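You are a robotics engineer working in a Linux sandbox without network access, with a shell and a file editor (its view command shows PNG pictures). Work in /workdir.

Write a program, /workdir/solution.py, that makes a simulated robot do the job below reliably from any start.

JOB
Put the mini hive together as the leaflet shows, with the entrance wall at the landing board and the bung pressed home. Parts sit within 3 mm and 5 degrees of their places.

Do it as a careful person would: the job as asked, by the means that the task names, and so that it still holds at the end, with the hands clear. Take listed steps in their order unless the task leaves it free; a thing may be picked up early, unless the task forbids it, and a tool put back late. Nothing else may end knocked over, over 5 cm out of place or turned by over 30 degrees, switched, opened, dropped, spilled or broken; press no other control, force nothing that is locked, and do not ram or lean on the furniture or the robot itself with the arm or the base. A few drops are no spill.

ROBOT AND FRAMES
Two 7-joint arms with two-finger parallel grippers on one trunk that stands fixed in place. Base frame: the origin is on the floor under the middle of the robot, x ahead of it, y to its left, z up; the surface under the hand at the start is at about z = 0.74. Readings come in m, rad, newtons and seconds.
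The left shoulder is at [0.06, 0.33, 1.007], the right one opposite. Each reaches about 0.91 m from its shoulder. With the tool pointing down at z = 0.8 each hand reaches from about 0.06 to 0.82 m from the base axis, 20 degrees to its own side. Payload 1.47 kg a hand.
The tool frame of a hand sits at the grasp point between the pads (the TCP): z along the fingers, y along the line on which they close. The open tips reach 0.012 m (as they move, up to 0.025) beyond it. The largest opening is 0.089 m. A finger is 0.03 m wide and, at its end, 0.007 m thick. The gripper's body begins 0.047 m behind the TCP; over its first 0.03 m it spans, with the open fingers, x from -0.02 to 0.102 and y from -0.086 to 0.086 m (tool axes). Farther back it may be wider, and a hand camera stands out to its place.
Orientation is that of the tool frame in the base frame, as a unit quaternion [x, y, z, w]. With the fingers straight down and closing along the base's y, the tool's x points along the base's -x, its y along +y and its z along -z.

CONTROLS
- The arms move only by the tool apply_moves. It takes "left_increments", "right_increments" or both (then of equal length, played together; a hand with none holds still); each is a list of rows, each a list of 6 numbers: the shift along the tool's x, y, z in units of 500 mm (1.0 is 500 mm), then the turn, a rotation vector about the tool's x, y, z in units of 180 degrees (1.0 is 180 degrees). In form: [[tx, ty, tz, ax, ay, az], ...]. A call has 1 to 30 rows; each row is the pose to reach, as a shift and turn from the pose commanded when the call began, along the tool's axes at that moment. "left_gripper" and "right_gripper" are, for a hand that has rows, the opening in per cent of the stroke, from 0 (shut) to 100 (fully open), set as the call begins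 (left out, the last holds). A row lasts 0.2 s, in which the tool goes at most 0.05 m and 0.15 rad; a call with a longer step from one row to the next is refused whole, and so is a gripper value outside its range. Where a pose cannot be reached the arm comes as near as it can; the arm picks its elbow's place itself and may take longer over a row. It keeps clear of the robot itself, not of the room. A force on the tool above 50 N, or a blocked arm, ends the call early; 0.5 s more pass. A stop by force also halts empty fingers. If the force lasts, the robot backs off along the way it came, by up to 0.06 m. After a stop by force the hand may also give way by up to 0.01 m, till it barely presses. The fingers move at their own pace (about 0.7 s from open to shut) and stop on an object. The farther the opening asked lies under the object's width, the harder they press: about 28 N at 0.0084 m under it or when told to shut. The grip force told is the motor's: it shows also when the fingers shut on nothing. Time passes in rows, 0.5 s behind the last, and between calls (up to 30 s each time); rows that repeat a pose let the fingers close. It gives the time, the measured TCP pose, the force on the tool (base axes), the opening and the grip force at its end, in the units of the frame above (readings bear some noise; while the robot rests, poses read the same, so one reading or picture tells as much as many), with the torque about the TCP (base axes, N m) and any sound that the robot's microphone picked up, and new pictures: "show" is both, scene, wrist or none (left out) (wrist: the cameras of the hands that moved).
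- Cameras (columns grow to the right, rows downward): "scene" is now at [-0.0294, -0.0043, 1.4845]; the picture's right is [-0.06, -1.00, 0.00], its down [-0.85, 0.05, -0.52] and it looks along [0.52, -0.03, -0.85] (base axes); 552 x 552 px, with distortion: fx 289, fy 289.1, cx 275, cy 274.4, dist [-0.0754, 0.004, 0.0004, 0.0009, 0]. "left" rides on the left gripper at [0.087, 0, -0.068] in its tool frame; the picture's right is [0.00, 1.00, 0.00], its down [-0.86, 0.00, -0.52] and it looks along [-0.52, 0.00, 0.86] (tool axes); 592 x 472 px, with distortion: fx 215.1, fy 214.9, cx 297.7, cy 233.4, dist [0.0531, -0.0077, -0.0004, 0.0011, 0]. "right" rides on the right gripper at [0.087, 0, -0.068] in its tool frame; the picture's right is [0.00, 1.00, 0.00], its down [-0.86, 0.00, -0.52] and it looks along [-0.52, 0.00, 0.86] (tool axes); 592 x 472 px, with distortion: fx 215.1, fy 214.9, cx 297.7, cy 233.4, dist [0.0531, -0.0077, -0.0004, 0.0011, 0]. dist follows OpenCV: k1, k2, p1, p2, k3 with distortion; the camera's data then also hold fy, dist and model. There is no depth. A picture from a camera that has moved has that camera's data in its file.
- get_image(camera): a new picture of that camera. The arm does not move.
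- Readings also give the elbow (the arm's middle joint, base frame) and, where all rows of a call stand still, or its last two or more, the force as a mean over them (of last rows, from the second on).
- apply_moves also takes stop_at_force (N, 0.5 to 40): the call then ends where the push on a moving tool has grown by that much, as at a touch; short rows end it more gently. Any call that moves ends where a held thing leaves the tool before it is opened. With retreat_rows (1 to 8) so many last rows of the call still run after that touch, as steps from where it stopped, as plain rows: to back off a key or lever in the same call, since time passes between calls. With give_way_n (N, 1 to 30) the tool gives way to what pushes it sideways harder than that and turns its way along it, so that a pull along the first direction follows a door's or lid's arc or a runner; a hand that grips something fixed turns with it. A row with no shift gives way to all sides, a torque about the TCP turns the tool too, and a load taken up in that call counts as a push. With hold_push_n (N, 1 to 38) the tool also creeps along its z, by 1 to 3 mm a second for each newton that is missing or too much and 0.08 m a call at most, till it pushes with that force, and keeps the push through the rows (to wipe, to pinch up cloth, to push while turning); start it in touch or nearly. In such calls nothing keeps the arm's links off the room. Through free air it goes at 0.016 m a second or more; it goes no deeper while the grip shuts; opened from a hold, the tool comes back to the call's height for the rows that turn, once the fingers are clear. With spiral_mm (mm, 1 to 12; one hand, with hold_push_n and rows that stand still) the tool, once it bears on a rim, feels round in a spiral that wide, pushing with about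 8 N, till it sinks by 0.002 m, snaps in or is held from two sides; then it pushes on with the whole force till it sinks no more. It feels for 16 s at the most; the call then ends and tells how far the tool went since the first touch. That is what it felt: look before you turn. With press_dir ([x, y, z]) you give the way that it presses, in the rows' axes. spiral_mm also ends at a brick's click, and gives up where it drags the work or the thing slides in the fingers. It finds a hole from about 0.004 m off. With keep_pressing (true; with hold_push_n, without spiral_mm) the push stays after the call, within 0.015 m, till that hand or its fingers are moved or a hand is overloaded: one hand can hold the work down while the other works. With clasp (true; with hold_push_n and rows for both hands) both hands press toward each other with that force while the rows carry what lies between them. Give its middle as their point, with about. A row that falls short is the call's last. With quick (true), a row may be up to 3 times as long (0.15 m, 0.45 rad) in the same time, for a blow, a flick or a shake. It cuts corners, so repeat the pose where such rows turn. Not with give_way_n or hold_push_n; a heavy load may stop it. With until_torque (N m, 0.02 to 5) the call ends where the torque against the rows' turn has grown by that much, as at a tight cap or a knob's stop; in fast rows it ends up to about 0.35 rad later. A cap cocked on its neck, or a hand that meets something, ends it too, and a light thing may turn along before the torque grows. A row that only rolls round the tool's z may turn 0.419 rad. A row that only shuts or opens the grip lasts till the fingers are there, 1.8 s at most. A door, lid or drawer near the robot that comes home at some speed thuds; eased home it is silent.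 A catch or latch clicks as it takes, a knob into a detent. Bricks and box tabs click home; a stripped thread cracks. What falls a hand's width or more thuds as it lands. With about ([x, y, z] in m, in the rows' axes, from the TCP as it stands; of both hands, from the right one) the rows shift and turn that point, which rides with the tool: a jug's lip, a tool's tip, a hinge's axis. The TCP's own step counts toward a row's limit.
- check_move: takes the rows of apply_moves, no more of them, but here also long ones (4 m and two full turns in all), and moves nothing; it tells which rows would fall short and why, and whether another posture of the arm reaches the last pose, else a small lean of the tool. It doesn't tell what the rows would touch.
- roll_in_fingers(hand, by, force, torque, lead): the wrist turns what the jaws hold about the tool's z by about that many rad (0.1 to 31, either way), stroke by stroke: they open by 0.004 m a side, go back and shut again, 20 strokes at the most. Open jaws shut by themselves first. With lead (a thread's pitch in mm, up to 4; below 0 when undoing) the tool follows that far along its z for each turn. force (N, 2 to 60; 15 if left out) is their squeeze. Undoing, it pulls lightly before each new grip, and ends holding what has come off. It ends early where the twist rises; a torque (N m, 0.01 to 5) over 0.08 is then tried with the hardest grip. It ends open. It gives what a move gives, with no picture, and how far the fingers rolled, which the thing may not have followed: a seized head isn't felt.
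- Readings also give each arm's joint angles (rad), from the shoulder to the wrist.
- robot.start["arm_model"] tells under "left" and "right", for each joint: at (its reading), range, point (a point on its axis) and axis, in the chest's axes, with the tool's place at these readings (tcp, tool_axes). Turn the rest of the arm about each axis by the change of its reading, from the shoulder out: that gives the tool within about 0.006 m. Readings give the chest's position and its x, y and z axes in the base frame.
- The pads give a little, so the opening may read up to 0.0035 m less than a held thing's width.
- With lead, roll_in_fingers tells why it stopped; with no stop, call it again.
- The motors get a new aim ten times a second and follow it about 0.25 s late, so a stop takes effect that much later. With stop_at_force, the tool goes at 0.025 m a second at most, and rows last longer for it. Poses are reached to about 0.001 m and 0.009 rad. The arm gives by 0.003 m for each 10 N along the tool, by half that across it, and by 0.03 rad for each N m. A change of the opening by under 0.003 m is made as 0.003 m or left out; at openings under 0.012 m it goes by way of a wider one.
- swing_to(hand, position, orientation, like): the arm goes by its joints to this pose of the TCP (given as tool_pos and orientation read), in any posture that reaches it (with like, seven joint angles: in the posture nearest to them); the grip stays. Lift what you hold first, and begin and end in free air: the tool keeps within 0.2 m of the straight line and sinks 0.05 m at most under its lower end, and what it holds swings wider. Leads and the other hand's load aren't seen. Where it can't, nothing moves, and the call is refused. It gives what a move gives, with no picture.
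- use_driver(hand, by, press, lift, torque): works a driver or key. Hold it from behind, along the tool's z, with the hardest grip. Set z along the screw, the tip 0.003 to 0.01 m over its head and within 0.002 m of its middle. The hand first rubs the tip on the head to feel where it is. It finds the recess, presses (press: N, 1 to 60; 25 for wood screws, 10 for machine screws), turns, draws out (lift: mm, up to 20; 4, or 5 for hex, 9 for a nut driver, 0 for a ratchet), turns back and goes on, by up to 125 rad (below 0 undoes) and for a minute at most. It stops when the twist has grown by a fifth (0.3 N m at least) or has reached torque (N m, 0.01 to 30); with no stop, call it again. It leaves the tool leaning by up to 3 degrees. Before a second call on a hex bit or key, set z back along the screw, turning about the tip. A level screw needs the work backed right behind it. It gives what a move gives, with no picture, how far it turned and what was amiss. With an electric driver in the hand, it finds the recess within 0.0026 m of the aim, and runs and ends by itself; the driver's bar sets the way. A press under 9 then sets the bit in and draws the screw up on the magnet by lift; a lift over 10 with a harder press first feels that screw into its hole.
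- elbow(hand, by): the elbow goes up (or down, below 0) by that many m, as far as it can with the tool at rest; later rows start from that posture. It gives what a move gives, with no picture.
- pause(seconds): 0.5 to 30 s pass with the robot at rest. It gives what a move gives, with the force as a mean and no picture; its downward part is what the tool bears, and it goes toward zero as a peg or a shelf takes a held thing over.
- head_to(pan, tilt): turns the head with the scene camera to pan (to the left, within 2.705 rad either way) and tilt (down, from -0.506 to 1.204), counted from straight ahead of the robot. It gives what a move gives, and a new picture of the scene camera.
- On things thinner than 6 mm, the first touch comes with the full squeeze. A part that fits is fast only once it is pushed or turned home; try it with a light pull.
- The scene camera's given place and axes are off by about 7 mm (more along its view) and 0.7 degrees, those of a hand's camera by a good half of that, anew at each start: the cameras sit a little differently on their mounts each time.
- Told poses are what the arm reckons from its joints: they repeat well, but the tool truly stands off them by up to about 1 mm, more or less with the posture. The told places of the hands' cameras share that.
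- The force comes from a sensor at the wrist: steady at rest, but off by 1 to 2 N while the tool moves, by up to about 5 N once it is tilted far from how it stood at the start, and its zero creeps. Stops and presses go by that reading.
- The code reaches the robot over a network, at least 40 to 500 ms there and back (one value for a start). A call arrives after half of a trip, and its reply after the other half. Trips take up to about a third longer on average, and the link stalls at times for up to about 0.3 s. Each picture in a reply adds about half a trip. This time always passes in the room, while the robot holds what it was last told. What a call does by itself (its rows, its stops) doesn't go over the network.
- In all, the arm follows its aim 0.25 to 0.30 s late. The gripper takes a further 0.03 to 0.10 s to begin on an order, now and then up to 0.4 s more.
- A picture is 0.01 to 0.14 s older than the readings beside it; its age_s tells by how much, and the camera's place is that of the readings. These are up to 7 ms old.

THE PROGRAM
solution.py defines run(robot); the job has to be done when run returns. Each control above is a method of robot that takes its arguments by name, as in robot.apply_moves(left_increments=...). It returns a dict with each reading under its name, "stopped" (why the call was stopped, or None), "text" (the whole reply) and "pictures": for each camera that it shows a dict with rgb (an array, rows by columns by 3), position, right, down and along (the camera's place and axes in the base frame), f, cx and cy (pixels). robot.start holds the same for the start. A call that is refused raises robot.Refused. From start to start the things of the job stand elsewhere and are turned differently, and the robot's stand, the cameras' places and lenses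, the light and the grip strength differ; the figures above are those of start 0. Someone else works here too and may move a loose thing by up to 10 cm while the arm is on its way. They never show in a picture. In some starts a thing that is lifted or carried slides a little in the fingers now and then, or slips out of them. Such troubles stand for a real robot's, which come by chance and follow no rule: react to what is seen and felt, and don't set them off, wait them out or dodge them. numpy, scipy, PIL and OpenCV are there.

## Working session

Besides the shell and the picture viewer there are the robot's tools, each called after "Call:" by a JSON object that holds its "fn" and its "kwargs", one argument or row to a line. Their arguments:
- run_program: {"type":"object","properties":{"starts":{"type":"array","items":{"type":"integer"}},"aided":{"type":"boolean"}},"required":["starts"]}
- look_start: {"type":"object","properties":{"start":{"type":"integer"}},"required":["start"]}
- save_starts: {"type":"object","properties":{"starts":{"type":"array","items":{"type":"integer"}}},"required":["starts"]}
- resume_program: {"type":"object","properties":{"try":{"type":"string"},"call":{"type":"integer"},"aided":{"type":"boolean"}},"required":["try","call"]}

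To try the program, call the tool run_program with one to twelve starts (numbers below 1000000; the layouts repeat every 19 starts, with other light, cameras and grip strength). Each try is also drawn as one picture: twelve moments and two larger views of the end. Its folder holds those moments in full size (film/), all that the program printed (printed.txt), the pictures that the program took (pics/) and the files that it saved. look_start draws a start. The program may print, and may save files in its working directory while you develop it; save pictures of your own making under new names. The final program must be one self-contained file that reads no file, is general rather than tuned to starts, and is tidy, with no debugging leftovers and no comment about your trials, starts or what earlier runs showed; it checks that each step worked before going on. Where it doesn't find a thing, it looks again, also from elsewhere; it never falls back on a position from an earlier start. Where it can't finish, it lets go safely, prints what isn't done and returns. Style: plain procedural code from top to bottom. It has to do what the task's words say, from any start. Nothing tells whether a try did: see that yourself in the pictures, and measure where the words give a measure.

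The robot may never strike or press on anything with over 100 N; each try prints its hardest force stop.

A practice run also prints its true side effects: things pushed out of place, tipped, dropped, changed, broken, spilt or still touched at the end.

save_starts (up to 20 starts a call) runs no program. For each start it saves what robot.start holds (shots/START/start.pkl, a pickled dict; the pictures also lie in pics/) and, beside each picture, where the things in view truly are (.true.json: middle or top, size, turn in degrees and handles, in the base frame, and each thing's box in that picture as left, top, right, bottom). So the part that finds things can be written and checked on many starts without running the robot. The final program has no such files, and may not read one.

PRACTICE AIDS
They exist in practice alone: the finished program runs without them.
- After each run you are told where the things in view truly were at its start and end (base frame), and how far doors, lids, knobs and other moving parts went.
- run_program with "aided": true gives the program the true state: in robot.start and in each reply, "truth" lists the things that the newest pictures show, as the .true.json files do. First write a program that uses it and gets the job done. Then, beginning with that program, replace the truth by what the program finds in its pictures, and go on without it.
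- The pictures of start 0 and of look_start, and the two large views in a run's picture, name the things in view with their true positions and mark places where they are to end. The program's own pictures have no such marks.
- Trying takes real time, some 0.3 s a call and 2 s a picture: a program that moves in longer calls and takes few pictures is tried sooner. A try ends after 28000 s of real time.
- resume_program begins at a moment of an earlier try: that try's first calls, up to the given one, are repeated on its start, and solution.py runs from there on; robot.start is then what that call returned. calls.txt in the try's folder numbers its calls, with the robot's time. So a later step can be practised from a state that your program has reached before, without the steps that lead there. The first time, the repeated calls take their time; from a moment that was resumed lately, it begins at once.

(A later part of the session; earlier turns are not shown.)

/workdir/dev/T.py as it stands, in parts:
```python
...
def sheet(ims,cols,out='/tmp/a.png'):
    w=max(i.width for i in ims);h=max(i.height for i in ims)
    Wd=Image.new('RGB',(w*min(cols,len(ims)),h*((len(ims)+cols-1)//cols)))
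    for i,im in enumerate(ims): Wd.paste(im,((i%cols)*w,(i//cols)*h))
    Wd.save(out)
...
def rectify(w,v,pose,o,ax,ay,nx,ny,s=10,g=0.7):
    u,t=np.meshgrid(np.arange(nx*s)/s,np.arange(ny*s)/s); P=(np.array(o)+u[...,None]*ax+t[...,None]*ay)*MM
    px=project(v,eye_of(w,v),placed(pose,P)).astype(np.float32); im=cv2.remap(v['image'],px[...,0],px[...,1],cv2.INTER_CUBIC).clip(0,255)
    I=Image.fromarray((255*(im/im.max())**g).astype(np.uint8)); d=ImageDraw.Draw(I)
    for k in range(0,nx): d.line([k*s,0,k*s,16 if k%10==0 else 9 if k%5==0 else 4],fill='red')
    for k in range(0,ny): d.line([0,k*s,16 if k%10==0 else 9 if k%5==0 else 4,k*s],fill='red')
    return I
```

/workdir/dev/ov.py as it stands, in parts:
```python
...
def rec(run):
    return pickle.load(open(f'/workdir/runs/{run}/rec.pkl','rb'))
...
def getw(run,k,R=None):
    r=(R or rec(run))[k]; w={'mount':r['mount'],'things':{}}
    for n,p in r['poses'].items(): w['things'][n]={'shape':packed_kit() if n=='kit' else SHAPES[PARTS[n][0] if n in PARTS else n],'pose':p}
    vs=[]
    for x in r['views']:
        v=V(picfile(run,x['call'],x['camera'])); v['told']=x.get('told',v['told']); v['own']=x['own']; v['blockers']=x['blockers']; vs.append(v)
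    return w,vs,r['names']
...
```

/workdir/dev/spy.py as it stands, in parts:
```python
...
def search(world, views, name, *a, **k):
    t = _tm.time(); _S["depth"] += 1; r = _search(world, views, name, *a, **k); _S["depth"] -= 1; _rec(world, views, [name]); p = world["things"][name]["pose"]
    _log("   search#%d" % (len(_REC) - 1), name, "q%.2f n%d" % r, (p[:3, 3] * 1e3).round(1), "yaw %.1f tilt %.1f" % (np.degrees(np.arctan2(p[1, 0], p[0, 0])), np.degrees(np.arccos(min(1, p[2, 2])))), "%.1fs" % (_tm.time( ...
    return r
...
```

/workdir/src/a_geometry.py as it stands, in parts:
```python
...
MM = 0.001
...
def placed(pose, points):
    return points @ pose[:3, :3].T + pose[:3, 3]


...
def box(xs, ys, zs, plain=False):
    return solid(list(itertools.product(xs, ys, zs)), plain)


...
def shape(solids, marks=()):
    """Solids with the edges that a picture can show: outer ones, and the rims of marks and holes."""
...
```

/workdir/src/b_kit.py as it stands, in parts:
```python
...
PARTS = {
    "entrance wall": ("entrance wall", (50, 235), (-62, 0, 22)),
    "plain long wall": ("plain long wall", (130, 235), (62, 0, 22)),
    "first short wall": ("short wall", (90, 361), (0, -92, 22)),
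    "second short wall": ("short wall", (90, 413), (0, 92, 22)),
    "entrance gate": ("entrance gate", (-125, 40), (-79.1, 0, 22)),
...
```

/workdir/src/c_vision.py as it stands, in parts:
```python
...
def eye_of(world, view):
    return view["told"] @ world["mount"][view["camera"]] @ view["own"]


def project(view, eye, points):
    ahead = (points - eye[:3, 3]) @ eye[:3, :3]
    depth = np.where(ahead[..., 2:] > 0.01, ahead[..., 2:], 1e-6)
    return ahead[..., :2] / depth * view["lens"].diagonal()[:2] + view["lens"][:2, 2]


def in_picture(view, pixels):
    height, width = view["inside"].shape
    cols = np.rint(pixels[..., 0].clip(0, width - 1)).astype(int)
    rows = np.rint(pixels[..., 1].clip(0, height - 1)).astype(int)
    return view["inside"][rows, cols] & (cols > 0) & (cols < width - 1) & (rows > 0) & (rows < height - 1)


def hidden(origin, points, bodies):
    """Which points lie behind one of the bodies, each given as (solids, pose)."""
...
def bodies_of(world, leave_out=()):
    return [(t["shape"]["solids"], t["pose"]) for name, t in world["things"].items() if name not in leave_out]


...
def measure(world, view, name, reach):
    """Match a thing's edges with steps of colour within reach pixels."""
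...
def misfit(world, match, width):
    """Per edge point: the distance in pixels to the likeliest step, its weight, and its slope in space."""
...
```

Call:
{"fn": "run_program", "kwargs": {
  "starts": [0,2,4,7,8,11,15,17],
  "aided": true
}}

```text
start 0: the program ran to its end; ended at 464 s after 257 calls; force stops 0; side effects: mini hive crown was dropped, not set down; mini hive end2 was dropped, not set down; mini hive long1 was dropped, not set down; mini hive feeder was dropped, not set down; picture: runs/017_start0/film.png
truly, at the start (base frame, m): entrance wall middle [0.474, 0.185, 0.802], turned -90.0 degrees; short wall middle [0.51, 0.363, 0.802], turned -90.0 degrees; plain long wall middle [0.546, 0.185, 0.802], turned 90.0 degrees; short wall middle [0.51, 0.311, 0.802], turned -90.0 degrees; wax frame middle [0.325, 0.355, 0.797], turned -90.0 degrees; wax frame middle [0.325, 0.299, 0.797], turned -90.0 degrees; wax frame middle [0.325, 0.243, 0.797], turned -90.0 degrees; wax frame middle [0.325, 0.187, 0.797], turned -90.0 degrees; frame feeder middle [0.325, 0.131, 0.797], turned -90.0 degrees; entrance gate middle [0.295, -0.01, 0.77], turned -90.0 degrees; crown board middle [0.295, -0.324, 0.761], turned 95.0 degrees; hive roof middle [0.51, -0.34, 0.791], turned -90.0 degrees; cork bung middle [0.233, -0.179, 0.756], turned 111.0 degrees; hive floor middle [0.471, -0.05, 0.813], turned -90.0 degrees; mini hive work board middle [0.42, -0.05, 0.753], turned -90.0 degrees
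truly, at the end (base frame, m): entrance wall middle [0.416, 0.185, 0.768], turned -89.0 degrees; short wall middle [0.513, 0.364, 0.802], turned -90.0 degrees; plain long wall middle [0.478, 0.149, 0.78], turned 31.0 degrees; short wall middle [0.509, 0.311, 0.802], turned -90.0 degrees; wax frame middle [0.349, 0.368, 0.766], turned -4.0 degrees; wax frame middle [0.326, 0.328, 0.786], turned -95.0 degrees; wax frame middle [0.314, 0.278, 0.782], turned -101.0 degrees; wax frame middle [0.23, 0.215, 0.757], turned 175.0 degrees; frame feeder middle [0.28, 0.058, 0.768], turned -87.0 degrees; entrance gate middle [0.335, -0.045, 0.77], turned -90.0 degrees; crown board middle [0.315, -0.305, 0.761], turned 96.0 degrees; hive roof middle [0.511, -0.34, 0.791], turned -91.0 degrees; cork bung middle [0.232, -0.179, 0.756], turned 112.0 degrees
The hive is built.

start 2: the program ran to its end; ended at 387 s after 226 calls; force stops 0; side effects: mini hive long1 was dropped, not set down; mini hive end2 was dropped, not set down; mini hive crown was dropped, not set down; mini hive roof was dropped, not set down; picture: runs/017_start2/film.png
truly, at the start (base frame, m): entrance wall middle [0.524, 0.185, 0.802], turned -90.0 degrees; short wall middle [0.56, 0.363, 0.802], turned -90.0 degrees; plain long wall middle [0.596, 0.185, 0.802], turned 90.0 degrees; short wall middle [0.56, 0.311, 0.802], turned -90.0 degrees; wax frame middle [0.375, 0.355, 0.797], turned -90.0 degrees; wax frame middle [0.375, 0.299, 0.797], turned -90.0 degrees; wax frame middle [0.375, 0.243, 0.797], turned -90.0 degrees; wax frame middle [0.375, 0.187, 0.797], turned -90.0 degrees; frame feeder middle [0.375, 0.131, 0.797], turned -90.0 degrees; entrance gate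 middle [0.345, -0.01, 0.77], turned -90.0 degrees; crown board middle [0.373, -0.34, 0.761], turned -90.0 degrees; hive roof middle [0.56, -0.34, 0.791], turned -90.0 degrees; cork bung middle [0.307, -0.168, 0.759], turned -53.0 degrees; hive floor middle [0.521, -0.05, 0.813], turned -90.0 degrees; mini hive work board middle [0.47, -0.05, 0.753], turned -90.0 degrees
truly, at the end (base frame, m): entrance wall middle [0.568, 0.139, 0.772], turned -88.0 degrees; short wall middle [0.56, 0.363, 0.802], turned -90.0 degrees; plain long wall middle [0.71, 0.157, 0.755], turned 146.0 degrees; short wall middle [0.558, 0.311, 0.802], turned -90.0 degrees; wax frame middle [0.37, 0.402, 0.758], turned 90.0 degrees; wax frame middle [0.415, 0.189, 0.793], turned -95.0 degrees; wax frame middle [0.375, 0.243, 0.797], turned -90.0 degrees; wax frame middle [0.375, 0.162, 0.793], turned -90.0 degrees; frame feeder middle [0.375, 0.123, 0.798], turned -90.0 degrees; entrance gate middle [0.343, -0.009, 0.77], turned -90.0 degrees; crown board middle [0.375, -0.346, 0.761], turned -90.0 degrees; hive roof middle [0.559, -0.339, 0.791], turned -90.0 degrees; cork bung middle [0.307, -0.168, 0.759], turned -53.0 degrees
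The hive is built.

start 4: the program ran to its end; ended at 335 s after 184 calls; force stops 0; side effects: mini hive long2 was dropped, not set down; mini hive roof was dropped, not set down; mini hive end1 was dropped, not set down; picture: runs/017_start4/film.png
truly, at the start (base frame, m): entrance wall middle [0.624, 0.085, 0.802], turned -90.0 degrees; short wall middle [0.66, 0.263, 0.802], turned -90.0 degrees; plain long wall middle [0.696, 0.085, 0.802], turned 90.0 degrees; short wall middle [0.66, 0.211, 0.802], turned -90.0 degrees; wax frame middle [0.475, 0.255, 0.797], turned -90.0 degrees; wax frame middle [0.475, 0.199, 0.797], turned -90.0 degrees; wax frame middle [0.475, 0.143, 0.797], turned -90.0 degrees; wax frame middle [0.475, 0.087, 0.797], turned -90.0 degrees; frame feeder middle [0.475, 0.031, 0.797], turned -90.0 degrees; entrance gate middle [0.445, -0.11, 0.77], turned -90.0 degrees; crown board middle [0.473, -0.44, 0.761], turned -90.0 degrees; hive roof middle [0.66, -0.44, 0.791], turned -90.0 degrees; cork bung middle [0.475, -0.246, 0.759], turned -152.0 degrees; mini hive work board middle [0.57, -0.15, 0.753], turned -90.0 degrees; hive floor middle [0.621, -0.15, 0.813], turned -90.0 degrees
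truly, at the end (base frame, m): entrance wall middle [0.588, 0.027, 0.8], turned -122.0 degrees; short wall middle [0.496, 0.299, 0.774], turned 90.0 degrees; plain long wall middle [0.69, 0.066, 0.802], turned 90.0 degrees; short wall middle [0.658, 0.211, 0.802], turned -90.0 degrees; wax frame middle [0.467, 0.305, 0.757], turned 90.0 degrees; wax frame middle [0.474, 0.159, 0.779], turned -89.0 degrees; wax frame middle [0.475, 0.107, 0.785], turned -89.0 degrees; wax frame middle [0.466, 0.064, 0.793], turned -89.0 degrees; frame feeder middle [0.469, 0.023, 0.798], turned -90.0 degrees; entrance gate middle [0.499, -0.127, 0.77], turned -90.0 degrees; crown board middle [0.473, -0.444, 0.761], turned -90.0 degrees; hive roof middle [0.661, -0.44, 0.791], turned -90.0 degrees; cork bung middle [0.475, -0.246, 0.759], turned -152.0 degrees
The hive is built.

start 7: the program ran to its end; ended at 420 s after 217 calls; force stops 0; side effects: none; picture: runs/017_start7/film.png
truly, at the start (base frame, m): entrance wall middle [0.574, 0.035, 0.802], turned -90.0 degrees; short wall middle [0.61, 0.213, 0.802], turned -90.0 degrees; plain long wall middle [0.646, 0.035, 0.802], turned 90.0 degrees; short wall middle [0.61, 0.161, 0.802], turned -90.0 degrees; wax frame middle [0.425, 0.205, 0.797], turned -90.0 degrees; wax frame middle [0.425, 0.149, 0.797], turned -90.0 degrees; wax frame middle [0.425, 0.093, 0.797], turned -90.0 degrees; wax frame middle [0.425, 0.037, 0.797], turned -90.0 degrees; frame feeder middle [0.425, -0.019, 0.797], turned -90.0 degrees; entrance gate middle [0.395, -0.16, 0.77], turned -90.0 degrees; crown board middle [0.423, -0.49, 0.761], turned -90.0 degrees; hive roof middle [0.61, -0.49, 0.791], turned -90.0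 degrees; cork bung middle [0.322, -0.264, 0.749], turned -20.0 degrees; hive floor middle [0.571, -0.2, 0.813], turned -90.0 degrees; mini hive work board middle [0.52, -0.2, 0.753], turned -90.0 degrees
truly, at the end (base frame, m): entrance wall middle [0.577, 0.018, 0.802], turned -90.0 degrees; short wall middle [0.608, 0.213, 0.802], turned -90.0 degrees; plain long wall middle [0.646, 0.025, 0.802], turned 90.0 degrees; short wall middle [0.603, 0.02, 0.86], turned 180.0 degrees; wax frame middle [0.493, 0.205, 0.8], turned -89.0 degrees; wax frame middle [0.506, 0.151, 0.8], turned -89.0 degrees; wax frame middle [0.506, -0.038, 0.8], turned -144.0 degrees; wax frame middle [0.424, 0.083, 0.763], turned 79.0 degrees; frame feeder middle [0.425, -0.026, 0.798], turned -90.0 degrees; entrance gate middle [0.427, -0.169, 0.77], turned -90.0 degrees; crown board middle [0.444, -0.546, 0.761], turned -90.0 degrees; hive roof middle [0.646, -0.404, 0.848], turned -74.0 degrees; cork bung middle [0.322, -0.264, 0.749], turned -20.0 degrees
The hive is built.

start 8: the program ran to its end; ended at 427 s after 241 calls; force stops 0; side effects: mini hive feeder on the floor; mini hive feeder was dropped, not set down; mini hive roof was dropped, not set down; mini hive end1 was dropped, not set down; mini hive end2 was dropped, not set down; picture: runs/017_start8/film.png
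truly, at the start (base frame, m): entrance wall middle [0.524, 0.085, 0.802], turned -90.0 degrees; short wall middle [0.56, 0.263, 0.802], turned -90.0 degrees; plain long wall middle [0.596, 0.085, 0.802], turned 90.0 degrees; short wall middle [0.56, 0.211, 0.802], turned -90.0 degrees; wax frame middle [0.375, 0.255, 0.797], turned -90.0 degrees; wax frame middle [0.375, 0.199, 0.797], turned -90.0 degrees; wax frame middle [0.375, 0.143, 0.797], turned -90.0 degrees; wax frame middle [0.375, 0.087, 0.797], turned -90.0 degrees; frame feeder middle [0.375, 0.031, 0.797], turned -90.0 degrees; entrance gate middle [0.345, -0.11, 0.77], turned -90.0 degrees; crown board middle [0.373, -0.44, 0.761], turned -90.0 degrees; hive roof middle [0.56, -0.44, 0.791], turned -90.0 degrees; cork bung middle [0.39, -0.283, 0.759], turned -47.0 degrees; hive floor middle [0.521, -0.15, 0.813], turned -90.0 degrees; mini hive work board middle [0.47, -0.15, 0.753], turned -90.0 degrees; mini hive leaflet middle [0.791, -0.313, 0.873], turned -92.0 degrees
truly, at the end (base frame, m): entrance wall middle [0.555, 0.011, 0.802], turned -93.0 degrees; short wall middle [0.56, 0.263, 0.802], turned -90.0 degrees; plain long wall middle [0.602, 0.085, 0.803], turned 90.0 degrees; short wall middle [0.559, 0.211, 0.802], turned -90.0 degrees; wax frame middle [0.369, 0.304, 0.757], turned 90.0 degrees; wax frame middle [0.377, 0.199, 0.797], turned -89.0 degrees; wax frame middle [0.376, 0.143, 0.797], turned -92.0 degrees; wax frame middle [0.438, -0.01, 0.787], turned -25.0 degrees; frame feeder middle [0.355, 0.011, 0.011], turned -29.0 degrees; entrance gate middle [0.345, -0.11, 0.77], turned -90.0 degrees; crown board middle [0.373, -0.443, 0.761], turned -90.0 degrees; hive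 roof middle [0.558, -0.391, 0.791], turned -90.0 degrees; cork bung middle [0.39, -0.283, 0.759], turned -47.0 degrees
The hive is built.

start 11: the program ran to its end; ended at 424 s after 228 calls; force stops 0; side effects: mini hive end1 was dropped, not set down; mini hive crown was dropped, not set down; mini hive roof was dropped, not set down; mini hive feeder was dropped, not set down; picture: runs/017_start11/film.png
truly, at the start (base frame, m): entrance wall middle [0.574, 0.135, 0.802], turned -90.0 degrees; short wall middle [0.61, 0.313, 0.802], turned -90.0 degrees; plain long wall middle [0.646, 0.135, 0.802], turned 90.0 degrees; short wall middle [0.61, 0.261, 0.802], turned -90.0 degrees; wax frame middle [0.425, 0.305, 0.797], turned -90.0 degrees; wax frame middle [0.425, 0.249, 0.797], turned -90.0 degrees; wax frame middle [0.425, 0.193, 0.797], turned -90.0 degrees; wax frame middle [0.425, 0.137, 0.797], turned -90.0 degrees; frame feeder middle [0.425, 0.081, 0.797], turned -90.0 degrees; entrance gate middle [0.395, -0.06, 0.77], turned -90.0 degrees; crown board middle [0.423, -0.39, 0.761], turned -90.0 degrees; hive roof middle [0.61, -0.39, 0.791], turned -90.0 degrees; cork bung middle [0.349, -0.241, 0.759], turned -46.0 degrees; hive floor middle [0.571, -0.1, 0.813], turned -90.0 degrees; mini hive work board middle [0.52, -0.1, 0.753], turned -90.0 degrees
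truly, at the end (base frame, m): entrance wall middle [0.521, 0.136, 0.769], turned -90.0 degrees; short wall middle [0.609, 0.313, 0.802], turned -90.0 degrees; plain long wall middle [0.747, 0.108, 0.756], turned 141.0 degrees; short wall middle [0.613, 0.261, 0.802], turned -91.0 degrees; wax frame middle [0.581, 0.192, 0.778], turned -170.0 degrees; wax frame middle [0.43, 0.299, 0.763], turned 7.0 degrees; wax frame middle [0.42, 0.158, 0.778], turned -88.0 degrees; wax frame middle [0.412, 0.107, 0.782], turned -87.0 degrees; frame feeder middle [0.42, 0.037, 0.769], turned -90.0 degrees; entrance gate middle [0.397, -0.06, 0.77], turned -90.0 degrees; crown board middle [0.443, -0.363, 0.761], turned -90.0 degrees; hive roof middle [0.61, -0.39, 0.791], turned -90.0 degrees; cork bung middle [0.349, -0.241, 0.759], turned -46.0 degrees
The hive is built.

start 15: the program ran to its end; ended at 368 s after 209 calls; force stops 0; side effects: mini hive roof was dropped, not set down; mini hive long1 was dropped, not set down; mini hive crown was dropped, not set down; mini hive end1 was dropped, not set down; picture: runs/017_start15/film.png
truly, at the start (base frame, m): entrance wall middle [0.524, 0.085, 0.802], turned -90.0 degrees; short wall middle [0.56, 0.263, 0.802], turned -90.0 degrees; plain long wall middle [0.596, 0.085, 0.802], turned 90.0 degrees; short wall middle [0.56, 0.211, 0.802], turned -90.0 degrees; wax frame middle [0.375, 0.255, 0.797], turned -90.0 degrees; wax frame middle [0.375, 0.199, 0.797], turned -90.0 degrees; wax frame middle [0.375, 0.143, 0.797], turned -90.0 degrees; wax frame middle [0.375, 0.087, 0.797], turned -90.0 degrees; frame feeder middle [0.375, 0.031, 0.797], turned -90.0 degrees; entrance gate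 middle [0.345, -0.11, 0.77], turned -90.0 degrees; crown board middle [0.373, -0.44, 0.761], turned -90.0 degrees; hive roof middle [0.56, -0.44, 0.791], turned -90.0 degrees; cork bung middle [0.381, -0.207, 0.759], turned -155.0 degrees; hive floor middle [0.521, -0.15, 0.813], turned -90.0 degrees; mini hive work board middle [0.47, -0.15, 0.753], turned -90.0 degrees
truly, at the end (base frame, m): entrance wall middle [0.554, 0.008, 0.802], turned -93.0 degrees; short wall middle [0.561, 0.263, 0.802], turned -90.0 degrees; plain long wall middle [0.602, 0.085, 0.803], turned 90.0 degrees; short wall middle [0.561, 0.217, 0.803], turned -90.0 degrees; wax frame middle [0.376, 0.301, 0.758], turned 90.0 degrees; wax frame middle [0.495, 0.158, 0.768], turned 156.0 degrees; wax frame middle [0.451, 0.055, 0.796], turned -119.0 degrees; wax frame middle [0.367, 0.133, 0.763], turned 115.0 degrees; frame feeder middle [0.374, 0.028, 0.798], turned -90.0 degrees; entrance gate middle [0.367, -0.111, 0.759], turned -90.0 degrees; crown board middle [0.373, -0.445, 0.761], turned -90.0 degrees; hive roof middle [0.559, -0.44, 0.791], turned -91.0 degrees; cork bung middle [0.381, -0.207, 0.759], turned -155.0 degrees
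The hive is built.

start 17: the program ran to its end; ended at 424 s after 241 calls; force stops 0; side effects: mini hive roof was dropped, not set down; mini hive crown was dropped, not set down; mini hive end2 was dropped, not set down; mini hive feeder was dropped, not set down; mini hive long1 was dropped, not set down; picture: runs/017_start17/film.png
truly, at the start (base frame, m): entrance wall middle [0.524, 0.085, 0.802], turned -90.0 degrees; short wall middle [0.56, 0.263, 0.802], turned -90.0 degrees; plain long wall middle [0.596, 0.085, 0.802], turned 90.0 degrees; short wall middle [0.56, 0.211, 0.802], turned -90.0 degrees; wax frame middle [0.375, 0.255, 0.797], turned -90.0 degrees; wax frame middle [0.375, 0.199, 0.797], turned -90.0 degrees; wax frame middle [0.375, 0.143, 0.797], turned -90.0 degrees; wax frame middle [0.375, 0.087, 0.797], turned -90.0 degrees; frame feeder middle [0.375, 0.031, 0.797], turned -90.0 degrees; entrance gate middle [0.345, -0.11, 0.77], turned -90.0 degrees; crown board middle [0.373, -0.44, 0.761], turned -90.0 degrees; hive roof middle [0.56, -0.44, 0.791], turned -90.0 degrees; cork bung middle [0.376, -0.25, 0.759], turned 149.0 degrees; hive floor middle [0.521, -0.15, 0.813], turned -90.0 degrees; mini hive work board middle [0.47, -0.15, 0.753], turned -90.0 degrees
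truly, at the end (base frame, m): entrance wall middle [0.518, 0.059, 0.803], turned -90.0 degrees; short wall middle [0.559, 0.269, 0.803], turned -90.0 degrees; plain long wall middle [0.569, 0.035, 0.81], turned 72.0 degrees; short wall middle [0.558, 0.217, 0.803], turned -90.0 degrees; wax frame middle [0.453, 0.282, 0.759], turned 63.0 degrees; wax frame middle [0.51, 0.171, 0.8], turned -106.0 degrees; wax frame middle [0.44, 0.07, 0.804], turned -101.0 degrees; wax frame middle [0.373, 0.133, 0.766], turned -90.0 degrees; frame feeder middle [0.394, -0.045, 0.777], turned -178.0 degrees; entrance gate middle [0.343, -0.111, 0.77], turned -90.0 degrees; crown board middle [0.398, -0.403, 0.761], turned -91.0 degrees; hive roof middle [0.561, -0.439, 0.791], turned -90.0 degrees; cork bung middle [0.376, -0.25, 0.759], turned 149.0 degrees
The hive is built.
```

```bash
cd /workdir/dev; cat > dr.py <<'EOF'
from ov import *
import re
def drops(pat='017'):
    out=[]
    for d in sorted(glob.glob(f'/workdir/runs/{pat}_*')):
        run=d.split('/')[-1]; R=rec(run)
        for l in open(d+'/log.txt'):
            m=re.search(r'DROP#(\d+) (.*) (lift|traverse) (\d+)',l)
            if m: out.append((run,int(m[1]),m[2],m[3]+m[4],R))
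    return out
def truth_of(run,k,name,R):
    r=R[k]; kind=PARTS[name][0]; c=[t for t in r['truth'] if t['name']==kind]
    others=[p[:2,3] for n,p in r['poses'].items() if n!=name and n in PARTS and PARTS[n][0]==kind]
    c=[t for t in c if all(np.linalg.norm(np.array(t['centre'][:2])-o)>0.004 for o in others)]
    return min(c,key=lambda t:np.linalg.norm(np.array(t['centre'][:2])-r['poses'][name][:2,3])) if c else None
if __name__=='__main__':
    D=drops()
    for name in PARTS:
        print(name)
        for run,k,n,how,R in D:
            if n==name:
                t=truth_of(run,k,n,R)
                print('  ',run[4:],k,how,t and (np.round((np.array(t['centre'][:2])-R[k]['poses'][n][:2,3])*1e3).astype(int).tolist(),'z',round(t['centre'][2]*1e3-750),'tilt',t['tilt'],'yaw',t['yaw']))
EOF
python3 dr.py | tr -d "(),'"; grep -h SKIP /workdir/runs/017*/log.txt | cut -c12-100 | sort | uniq -c
```

```text
entrance wall
   start0 56 lift101 [-50 0] z 19 tilt 101 yaw -90.0
   start11 57 lift102 [-49 0] z 19 tilt 101 yaw -90.0
   start15 56 traverse79 [34 -77] z 52 tilt 47 yaw -93.0
   start17 56 traverse27 [-1 -26] z 53 tilt 8 yaw -90.0
   start2 56 traverse54 [-3 -43] z 63 tilt 8 yaw -89.0
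   start4 56 traverse72 [-31 -58] z 51 tilt 16 yaw -122.0
   start7 56 lift116 [10 -15] z 52 tilt 8 yaw -90.0
   start8 56 traverse74 [35 -74] z 52 tilt 46 yaw -93.0
plain long wall
   start0 59 traverse75 [-75 -35] z 31 tilt 83 yaw 29.0
   start11 60 traverse59 [97 -28] z 6 tilt 92 yaw 141.0
   start17 59 traverse83 [-30 -51] z 61 tilt 51 yaw 72.0
   start2 59 traverse79 [110 -29] z 5 tilt 92 yaw 146.0
   start4 59 traverse20 [-10 -19] z 52 tilt 8 yaw 90.0
   start7 59 lift92 [-4 -10] z 52 tilt 0 yaw 90.0
first short wall
   start0 62 lift115 [0 0] z 52 tilt 0 yaw -90.0
   start11 63 lift94 [1 0] z 52 tilt 0 yaw -90.0
   start15 60 lift102 [1 1] z 52 tilt 0 yaw -90.0
   start17 62 lift103 [-1 1] z 52 tilt 0 yaw -90.0
   start2 62 lift117 [-2 0] z 52 tilt 0 yaw -90.0
   start4 62 lift95 [1 0] z 52 tilt 0 yaw -90.0
   start7 62 traverse90 [0 -83] z 157 tilt 0 yaw -93.0
   start8 60 lift112 [-1 1] z 52 tilt 0 yaw -90.0
second short wall
   start0 65 lift98 [3 1] z 52 tilt 0 yaw -90.0
   start11 66 lift108 [0 0] z 52 tilt 0 yaw -90.0
   start15 63 lift108 [2 0] z 52 tilt 0 yaw -90.0
   start17 65 lift103 [0 0] z 52 tilt 0 yaw -90.0
   start2 65 lift102 [0 0] z 52 tilt 0 yaw -90.0
   start4 65 traverse51 [-1 -52] z 52 tilt 0 yaw -90.0
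   start7 65 lift112 [-3 0] z 52 tilt 0 yaw -90.0
   start8 63 lift113 [0 1] z 52 tilt 0 yaw -90.0
entrance gate
   start0 68 traverse42 [38 -13] z 20 tilt 0 yaw -90.0
   start11 69 lift44 [1 0] z 20 tilt 7 yaw -90.0
   start15 66 lift38 [21 -1] z 9 tilt 110 yaw -90.0
   start17 68 lift46 [0 -1] z 20 tilt 0 yaw -90.0
   start2 68 lift43 [-3 1] z 20 tilt 6 yaw -90.0
   start4 68 traverse59 [55 -17] z 20 tilt 0 yaw -90.0
   start7 68 traverse35 [32 -9] z 20 tilt 0 yaw -90.0
   start8 66 lift45 [0 0] z 20 tilt 0 yaw -90.0
first wax frame
   start0 71 traverse50 [24 11] z 16 tilt 90 yaw -6.0
   start11 72 traverse63 [-6 -144] z 38 tilt 48 yaw -89.0
   start15 69 lift94 [1 46] z 8 tilt 102 yaw 90.0
   start17 71 traverse39 [78 28] z 9 tilt 92 yaw 63.0
   start2 71 lift100 [-5 47] z 8 tilt 102 yaw 90.0
   start7 71 lift105 [68 1] z 50 tilt 82 yaw -89.0
   start8 69 lift91 [-6 50] z 7 tilt 102 yaw 90.0
second wax frame
   start0 74 lift102 [-2 0] z 47 tilt 0 yaw -90.0
   start11 75 lift101 [7 50] z 13 tilt 90 yaw 7.0
   start15 72 traverse98 [1 103] z 8 tilt 102 yaw 90.0
   start17 74 traverse59 [78 84] z 9 tilt 92 yaw 63.0
   start2 74 traverse87 [-6 103] z 8 tilt 102 yaw 90.0
   start7 74 lift91 [82 2] z 50 tilt 82 yaw -89.0
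   start8 72 lift95 [2 1] z 47 tilt 0 yaw -89.0
third wax frame
   start0 77 lift104 [-13 1] z 47 tilt 0 yaw -91.0
   start15 75 traverse80 [-8 -9] z 13 tilt 90 yaw 115.0
   start17 77 traverse79 [-1 -7] z 16 tilt 85 yaw -90.0
   start2 77 lift111 [0 0] z 47 tilt 0 yaw -90.0
   start7 77 traverse86 [0 -10] z 13 tilt 90 yaw 81.0
   start8 75 lift103 [2 1] z 47 tilt 0 yaw -92.0
fourth wax frame
   start0 80 traverse32 [-10 79] z 45 tilt 31 yaw -93.0
   start8 78 traverse96 [1 57] z 47 tilt 0 yaw -92.0
frame feeder
   start0 83 traverse25 [-42 -74] z 18 tilt 80 yaw -87.0
   start11 80 lift113 [-1 -22] z 22 tilt 77 yaw -90.0
   start17 81 traverse25 [19 -76] z 27 tilt 89 yaw -179.0
   start8 81 traverse78 [-20 -19] z -739 tilt 90 yaw -29.0
crown board
   start0 86 traverse31 [20 20] z 11 tilt 0 yaw 96.0
   start11 83 traverse37 [21 27] z 11 tilt 0 yaw -90.0
   start15 80 lift111 [0 -4] z 11 tilt 0 yaw -90.0
   start17 84 traverse48 [26 37] z 11 tilt 0 yaw -91.0
   start2 82 lift114 [2 -7] z 11 tilt 0 yaw -90.0
   start4 77 lift116 [0 -4] z 11 tilt 0 yaw -90.0
   start8 84 lift91 [0 -3] z 11 tilt 0 yaw -90.0
cork bung
hive roof
   start0 89 lift109 [1 0] z 41 tilt 0 yaw -91.0
   start11 86 lift114 [0 -1] z 41 tilt 0 yaw -90.0
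   start15 83 lift134 [-1 0] z 41 tilt 0 yaw -91.0
   start17 87 lift126 [2 1] z 41 tilt 0 yaw -90.0
   start2 85 lift118 [-2 1] z 41 tilt 0 yaw -90.0
   start4 80 lift128 [1 0] z 41 tilt 0 yaw -90.0
   start7 84 traverse73 [36 85] z 98 tilt 35 yaw -74.0
   start8 87 traverse48 [-3 49] z 41 tilt 0 yaw -90.0
      1 SKIP crown board the crown board is not where it was
      1 SKIP first wax frame the first wax frame is not where it was
      6 SKIP fourth wax frame the fourth wax frame is not where it was
      4 SKIP frame feeder the frame feeder is not where it was
      2 SKIP plain long wall the plain long wall is not where it was
      1 SKIP second wax frame the second wax frame is not where it was
      2 SKIP third wax frame the third wax frame is not where it was
```

```bash
cd /workdir/dev; cat > dr2.py <<'EOF'
from dr import *
D=drops(); want=[a.split(':') for a in sys.argv[1:]]; ims=[]
for s,k in want:
    run,k,n,how,R=[d for d in D if d[0].endswith('start'+s) and d[1]==int(k)][0]
    w,vs,_=getw(run,k,R); v=vs[-1]; t=truth_of(run,k,n,R)
    c=project(v,eye_of(w,v),np.array(t['centre'])).round().astype(int)
    I=Image.fromarray((255*(v['image']/255)**0.7).astype(np.uint8)).crop((c[0]-130,c[1]-110,c[0]+130,c[1]+110)).resize((390,330),Image.BICUBIC).rotate(180)
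    ImageDraw.Draw(I).text((3,3),f'{s}:{k} {n}',fill='white'); ims.append(I)
sheet(ims,4)
EOF
python3 dr2.py 0:56 15:56 4:56 17:56 11:60 0:59 15:66 0:71 15:69 17:71 7:71 11:72 0:83 11:80 17:81 7:84
```

```text
(no output)
```

View /tmp/a.png

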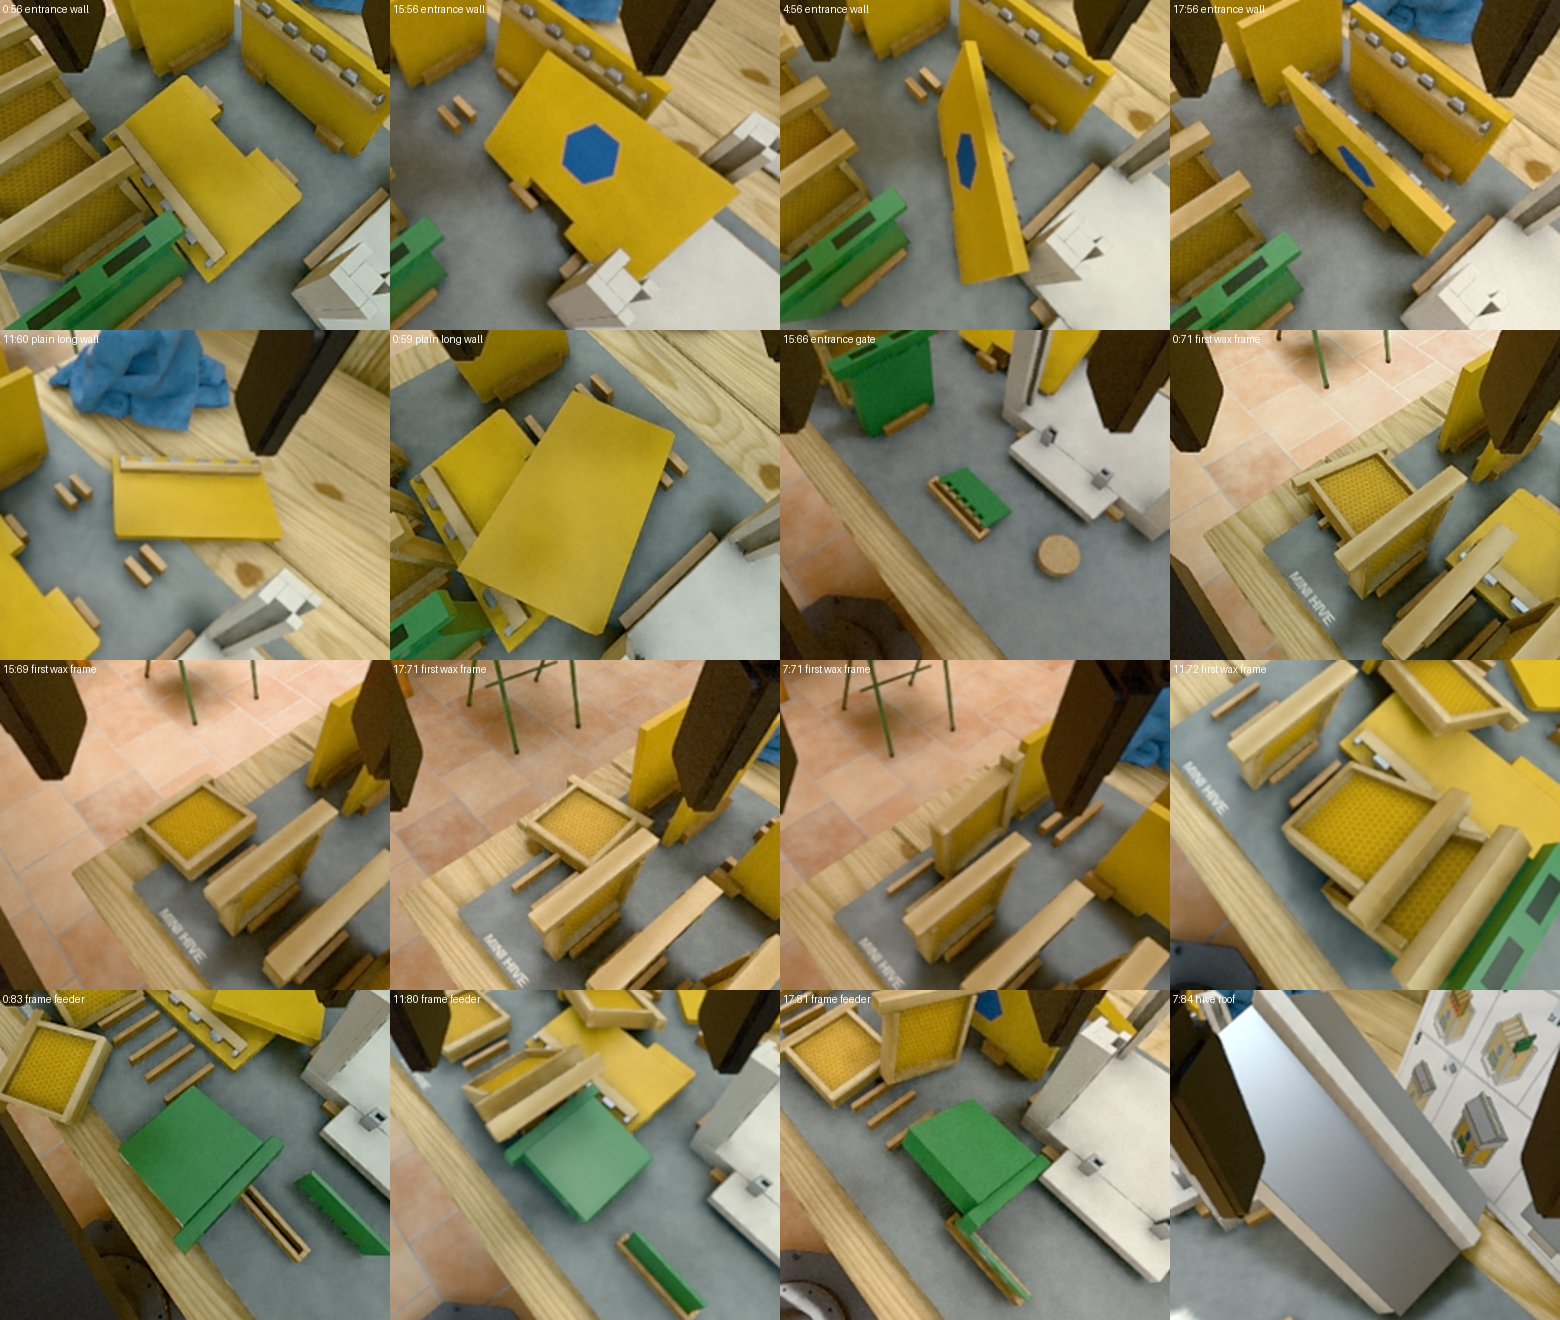

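```bash
cd /workdir/dev; cat > col.py <<'EOF'
from ov import *
import matplotlib; matplotlib.use('Agg'); import matplotlib.pyplot as plt
rng=np.random.default_rng(0); S={}
def samp(w,v,pose,lo,hi,n=150):
    P=placed(pose,rng.uniform(lo,hi,(n,3))*MM); e=eye_of(w,v); px=project(v,e,P)
    ok=in_picture(v,px)&~hidden(e[:3,3],P,bodies_of(w)+v['blockers']); px=px[ok].round().astype(int)
    return cv2.GaussianBlur(v['image'],(0,0),1.2)[px[:,1],px[:,0]]
for d in sorted(glob.glob('/workdir/runs/01[457]_*')):
    run=d.split('/')[-1]; R=rec(run)
    k=[i for i,r in enumerate(R) if r['names']==['kit'] and len(r['views'])>4][0]
    _,vs,_=getw(run,k,R); w,_,_=getw(run,k+4,R); T=w['things']
    for v in vs:
        for key,n,lo,hi in [('wall','first short wall',(-48,-5.3,25),(48,-5.3,98)),('wall','plain long wall',(5.3,-75,25),(5.3,75,98)),('wall','entrance wall',(-5.3,35,25),(-5.3,78,98)),
            ('wax','first wax frame',(-32,-2.3,20),(32,-2.3,76)),('wax','second wax frame',(-32,2.3,20),(32,2.3,76)),('green','frame feeder',(-38,-11.3,20),(38,-11.3,76)),
            ('wood','third wax frame',(-50,-4,94.3),(50,4,94.3)),('table','board',(190,-400,-9),(210,400,-9)),('table','board',(-215,-400,-9),(-190,400,-9)),('board','board',(-40,100,0.3),(20,400,0.3))]:
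            S.setdefault(key,[]).append(samp(w,v,T[n]['pose'],lo,hi))
fig,ax=plt.subplots(figsize=(11,8))
for (key,c),col in zip(S.items(),['gold','red','green','brown','blue','grey']):
    c=np.concatenate(c); c=c[rng.permutation(len(c))[:2500]]; h=cv2.cvtColor(c[None].astype(np.float32)/255,cv2.COLOR_RGB2HSV)[0]
    ax.plot(h[:,0],h[:,1],'.',ms=2,color=col,label=key); print(key,np.percentile(h[:,0],[2,10,50,90,98]),np.percentile(h[:,1],[2,10,50,90,98]))
ax.set_xlim(0,200); ax.legend(); fig.savefig('/tmp/a.png',dpi=80)
EOF
python3 col.py
cat > hold.py <<'EOF'
from dr import *
D=drops(); ims=[]
run='015_start7'; R=rec(run); w,vs,_=getw(run,99,R); b=w['things']['board']['pose']
ims.append(rectify(w,vs[0],b,(20,450,14),X,-Y,160,290,s=4))
run='015_start9'; R=rec(run); k=[i for i,r in enumerate(R) if r['names']==['frame feeder']][0]; w,vs,_=getw(run,k,R); b=w['things']['board']['pose']
ims.append(rectify(w,vs[0],b,(-180,450,14),X,-Y,160,290,s=4))
k=[i for i,r in enumerate(R) if r['names']==['kit'] and len(r['views'])>4][0]; w,vs,_=getw(run,k,R); b=w['things']['kit']['pose']
ims.append(rectify(w,vs[3],b,(-50,145,10),X,-Y,230,290,s=4))
sheet(ims,3,'/tmp/b.png')
EOF
python3 hold.py
```

```text
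Traceback (most recent call last):
  File "/workdir/dev/col.py", line 2, in <module>
    import matplotlib; matplotlib.use('Agg'); import matplotlib.pyplot as plt
    ^^^^^^^^^^^^^^^^^
ModuleNotFoundError: No module named 'matplotlib'
```

View /tmp/b.png

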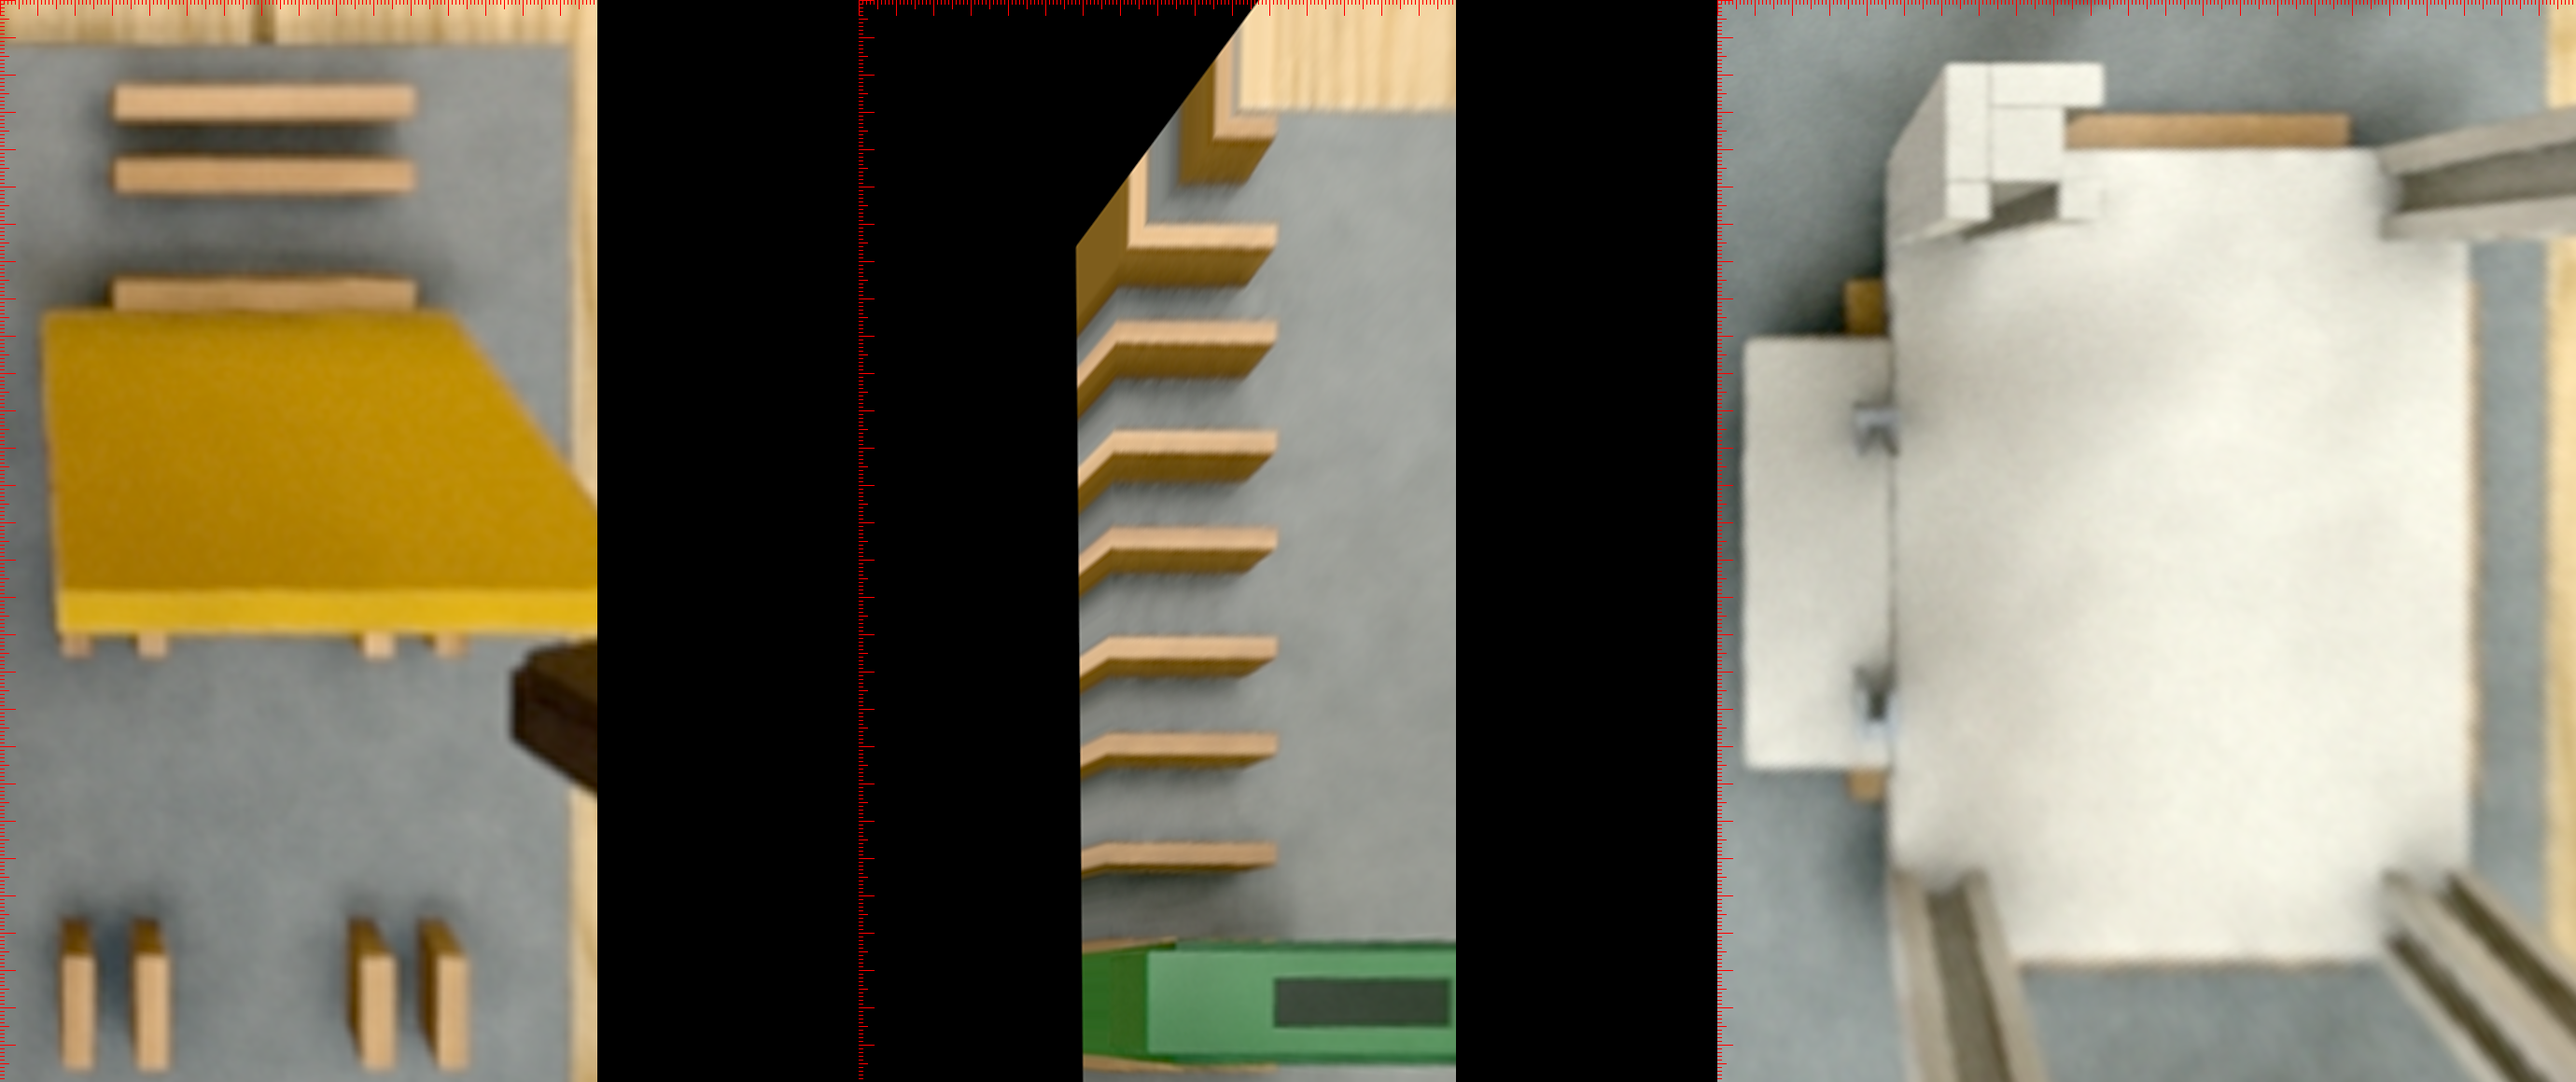

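```bash
cd /workdir/dev; sed -i '/matplotlib/d; /^fig,ax/d; /^ax.set_xlim/d; s/ax.plot(h\[:,0\],h\[:,1\],.*label=key); //' col.py; python3 col.py
cat > hold2.py <<'EOF'
from dr import *
from scipy.optimize import minimize
def score(sets,mk,p,width):
    sh=shape(mk(p)); tot=0;n=0
    for w,vs in sets:
        w['things']['h']={'shape':sh,'pose':w['things']['board']['pose']}
        for v in vs:
            m=measure(w,v,'h',3)
            if m: tot+=misfit(w,m,width)[1].sum(); n+=len(m['points'])
    return tot/max(n,1)
def opt(sets,mk,p):
    p=np.array(p,float)
    for step,width in ((2,2),(1,1.5),(0.5,1)):
        best=score(sets,mk,p,width)
        for it in range(4):
            ch=False
            for i in range(len(p)):
                for s in (step,-step):
                    q=p.copy(); q[i]+=s; sc=score(sets,mk,q,width)
                    if sc>best: best,p,ch=sc,q,True
            if not ch: break
    print(p,round(best,2))
def G(run,k):
    w,vs,_=getw(run,k); return w,vs
A=[G('015_start7',99)]
opt(A,lambda p:[box((90-p[0],90+p[0]),(413+s*p[1],413+s*p[2]),(0,p[3])) for s in (-1,1)],(40,5.5,14,15))
opt(A,lambda p:[box((x+s*p[2],x+s*p[3]),(235+t*p[0],235+t*p[1]),(0,p[4])) for s in (-1,1) for t in (-1,1) for x in (50,130)],(42,72,5.5,14,15))
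B=[G('017_start0',83),G('017_start17',81),G('017_start8',81)]
opt(B,lambda p:[box((-95-p[0],-95+p[0]),(y+s*p[1],y+s*p[2]),(0,p[3])) for s in (-1,1) for y in (237,293)],(28,11.5,17,14))
run='015_start9'; R=rec(run); k=[i for i,r in enumerate(R) if r['names']==['kit'] and len(r['views'])>4][0]; _,vs,_=getw(run,k,R); w,_,_=getw(run,k+4,R); C=[(w,vs)]
opt(C,lambda p:[box((70-p[0],70+p[0]),(s*p[1],s*p[2]),(0,p[3])) for s in (-1,1)],(50,104.5,114,10))
opt(C,lambda p:[box((70+s*p[1],70+s*p[2]),(-p[0],p[0]),(0,p[3])) for s in (-1,1)],(70,74.5,84,10))
EOF
time python3 hold2.py
```

```text
wall [38.95 39.73 41.58 44.48 45.59] [0.92 0.97 0.99 1.   1.  ]
wax [34.79 35.88 37.91 41.29 42.92] [0.65 0.86 0.98 0.99 0.99]
green [ 63.55  74.94 119.8  131.34 139.01] [0.26 0.36 0.72 0.89 0.93]
wood [34.43 34.93 37.09 41.61 43.29] [0.41 0.45 0.56 0.7  0.77]
table [32.42 35.09 37.93 41.84 45.56] [0.2  0.33 0.48 0.57 0.66]
board [ 42.7   51.82  88.12 157.76 176.71] [0.03 0.05 0.09 0.17 0.31]
[40.   5.5 14.  16. ] 0.83
[40.  69.5  6.  14.  16.5] 0.77
[30. 12. 18. 10.] 0.62
[ 50.  105.5 114.5   8. ] 0.77
[70.  74.  82.   8.5] 0.69
real	0m9.872s
user	0m9.995s
sys	0m0.120s
```

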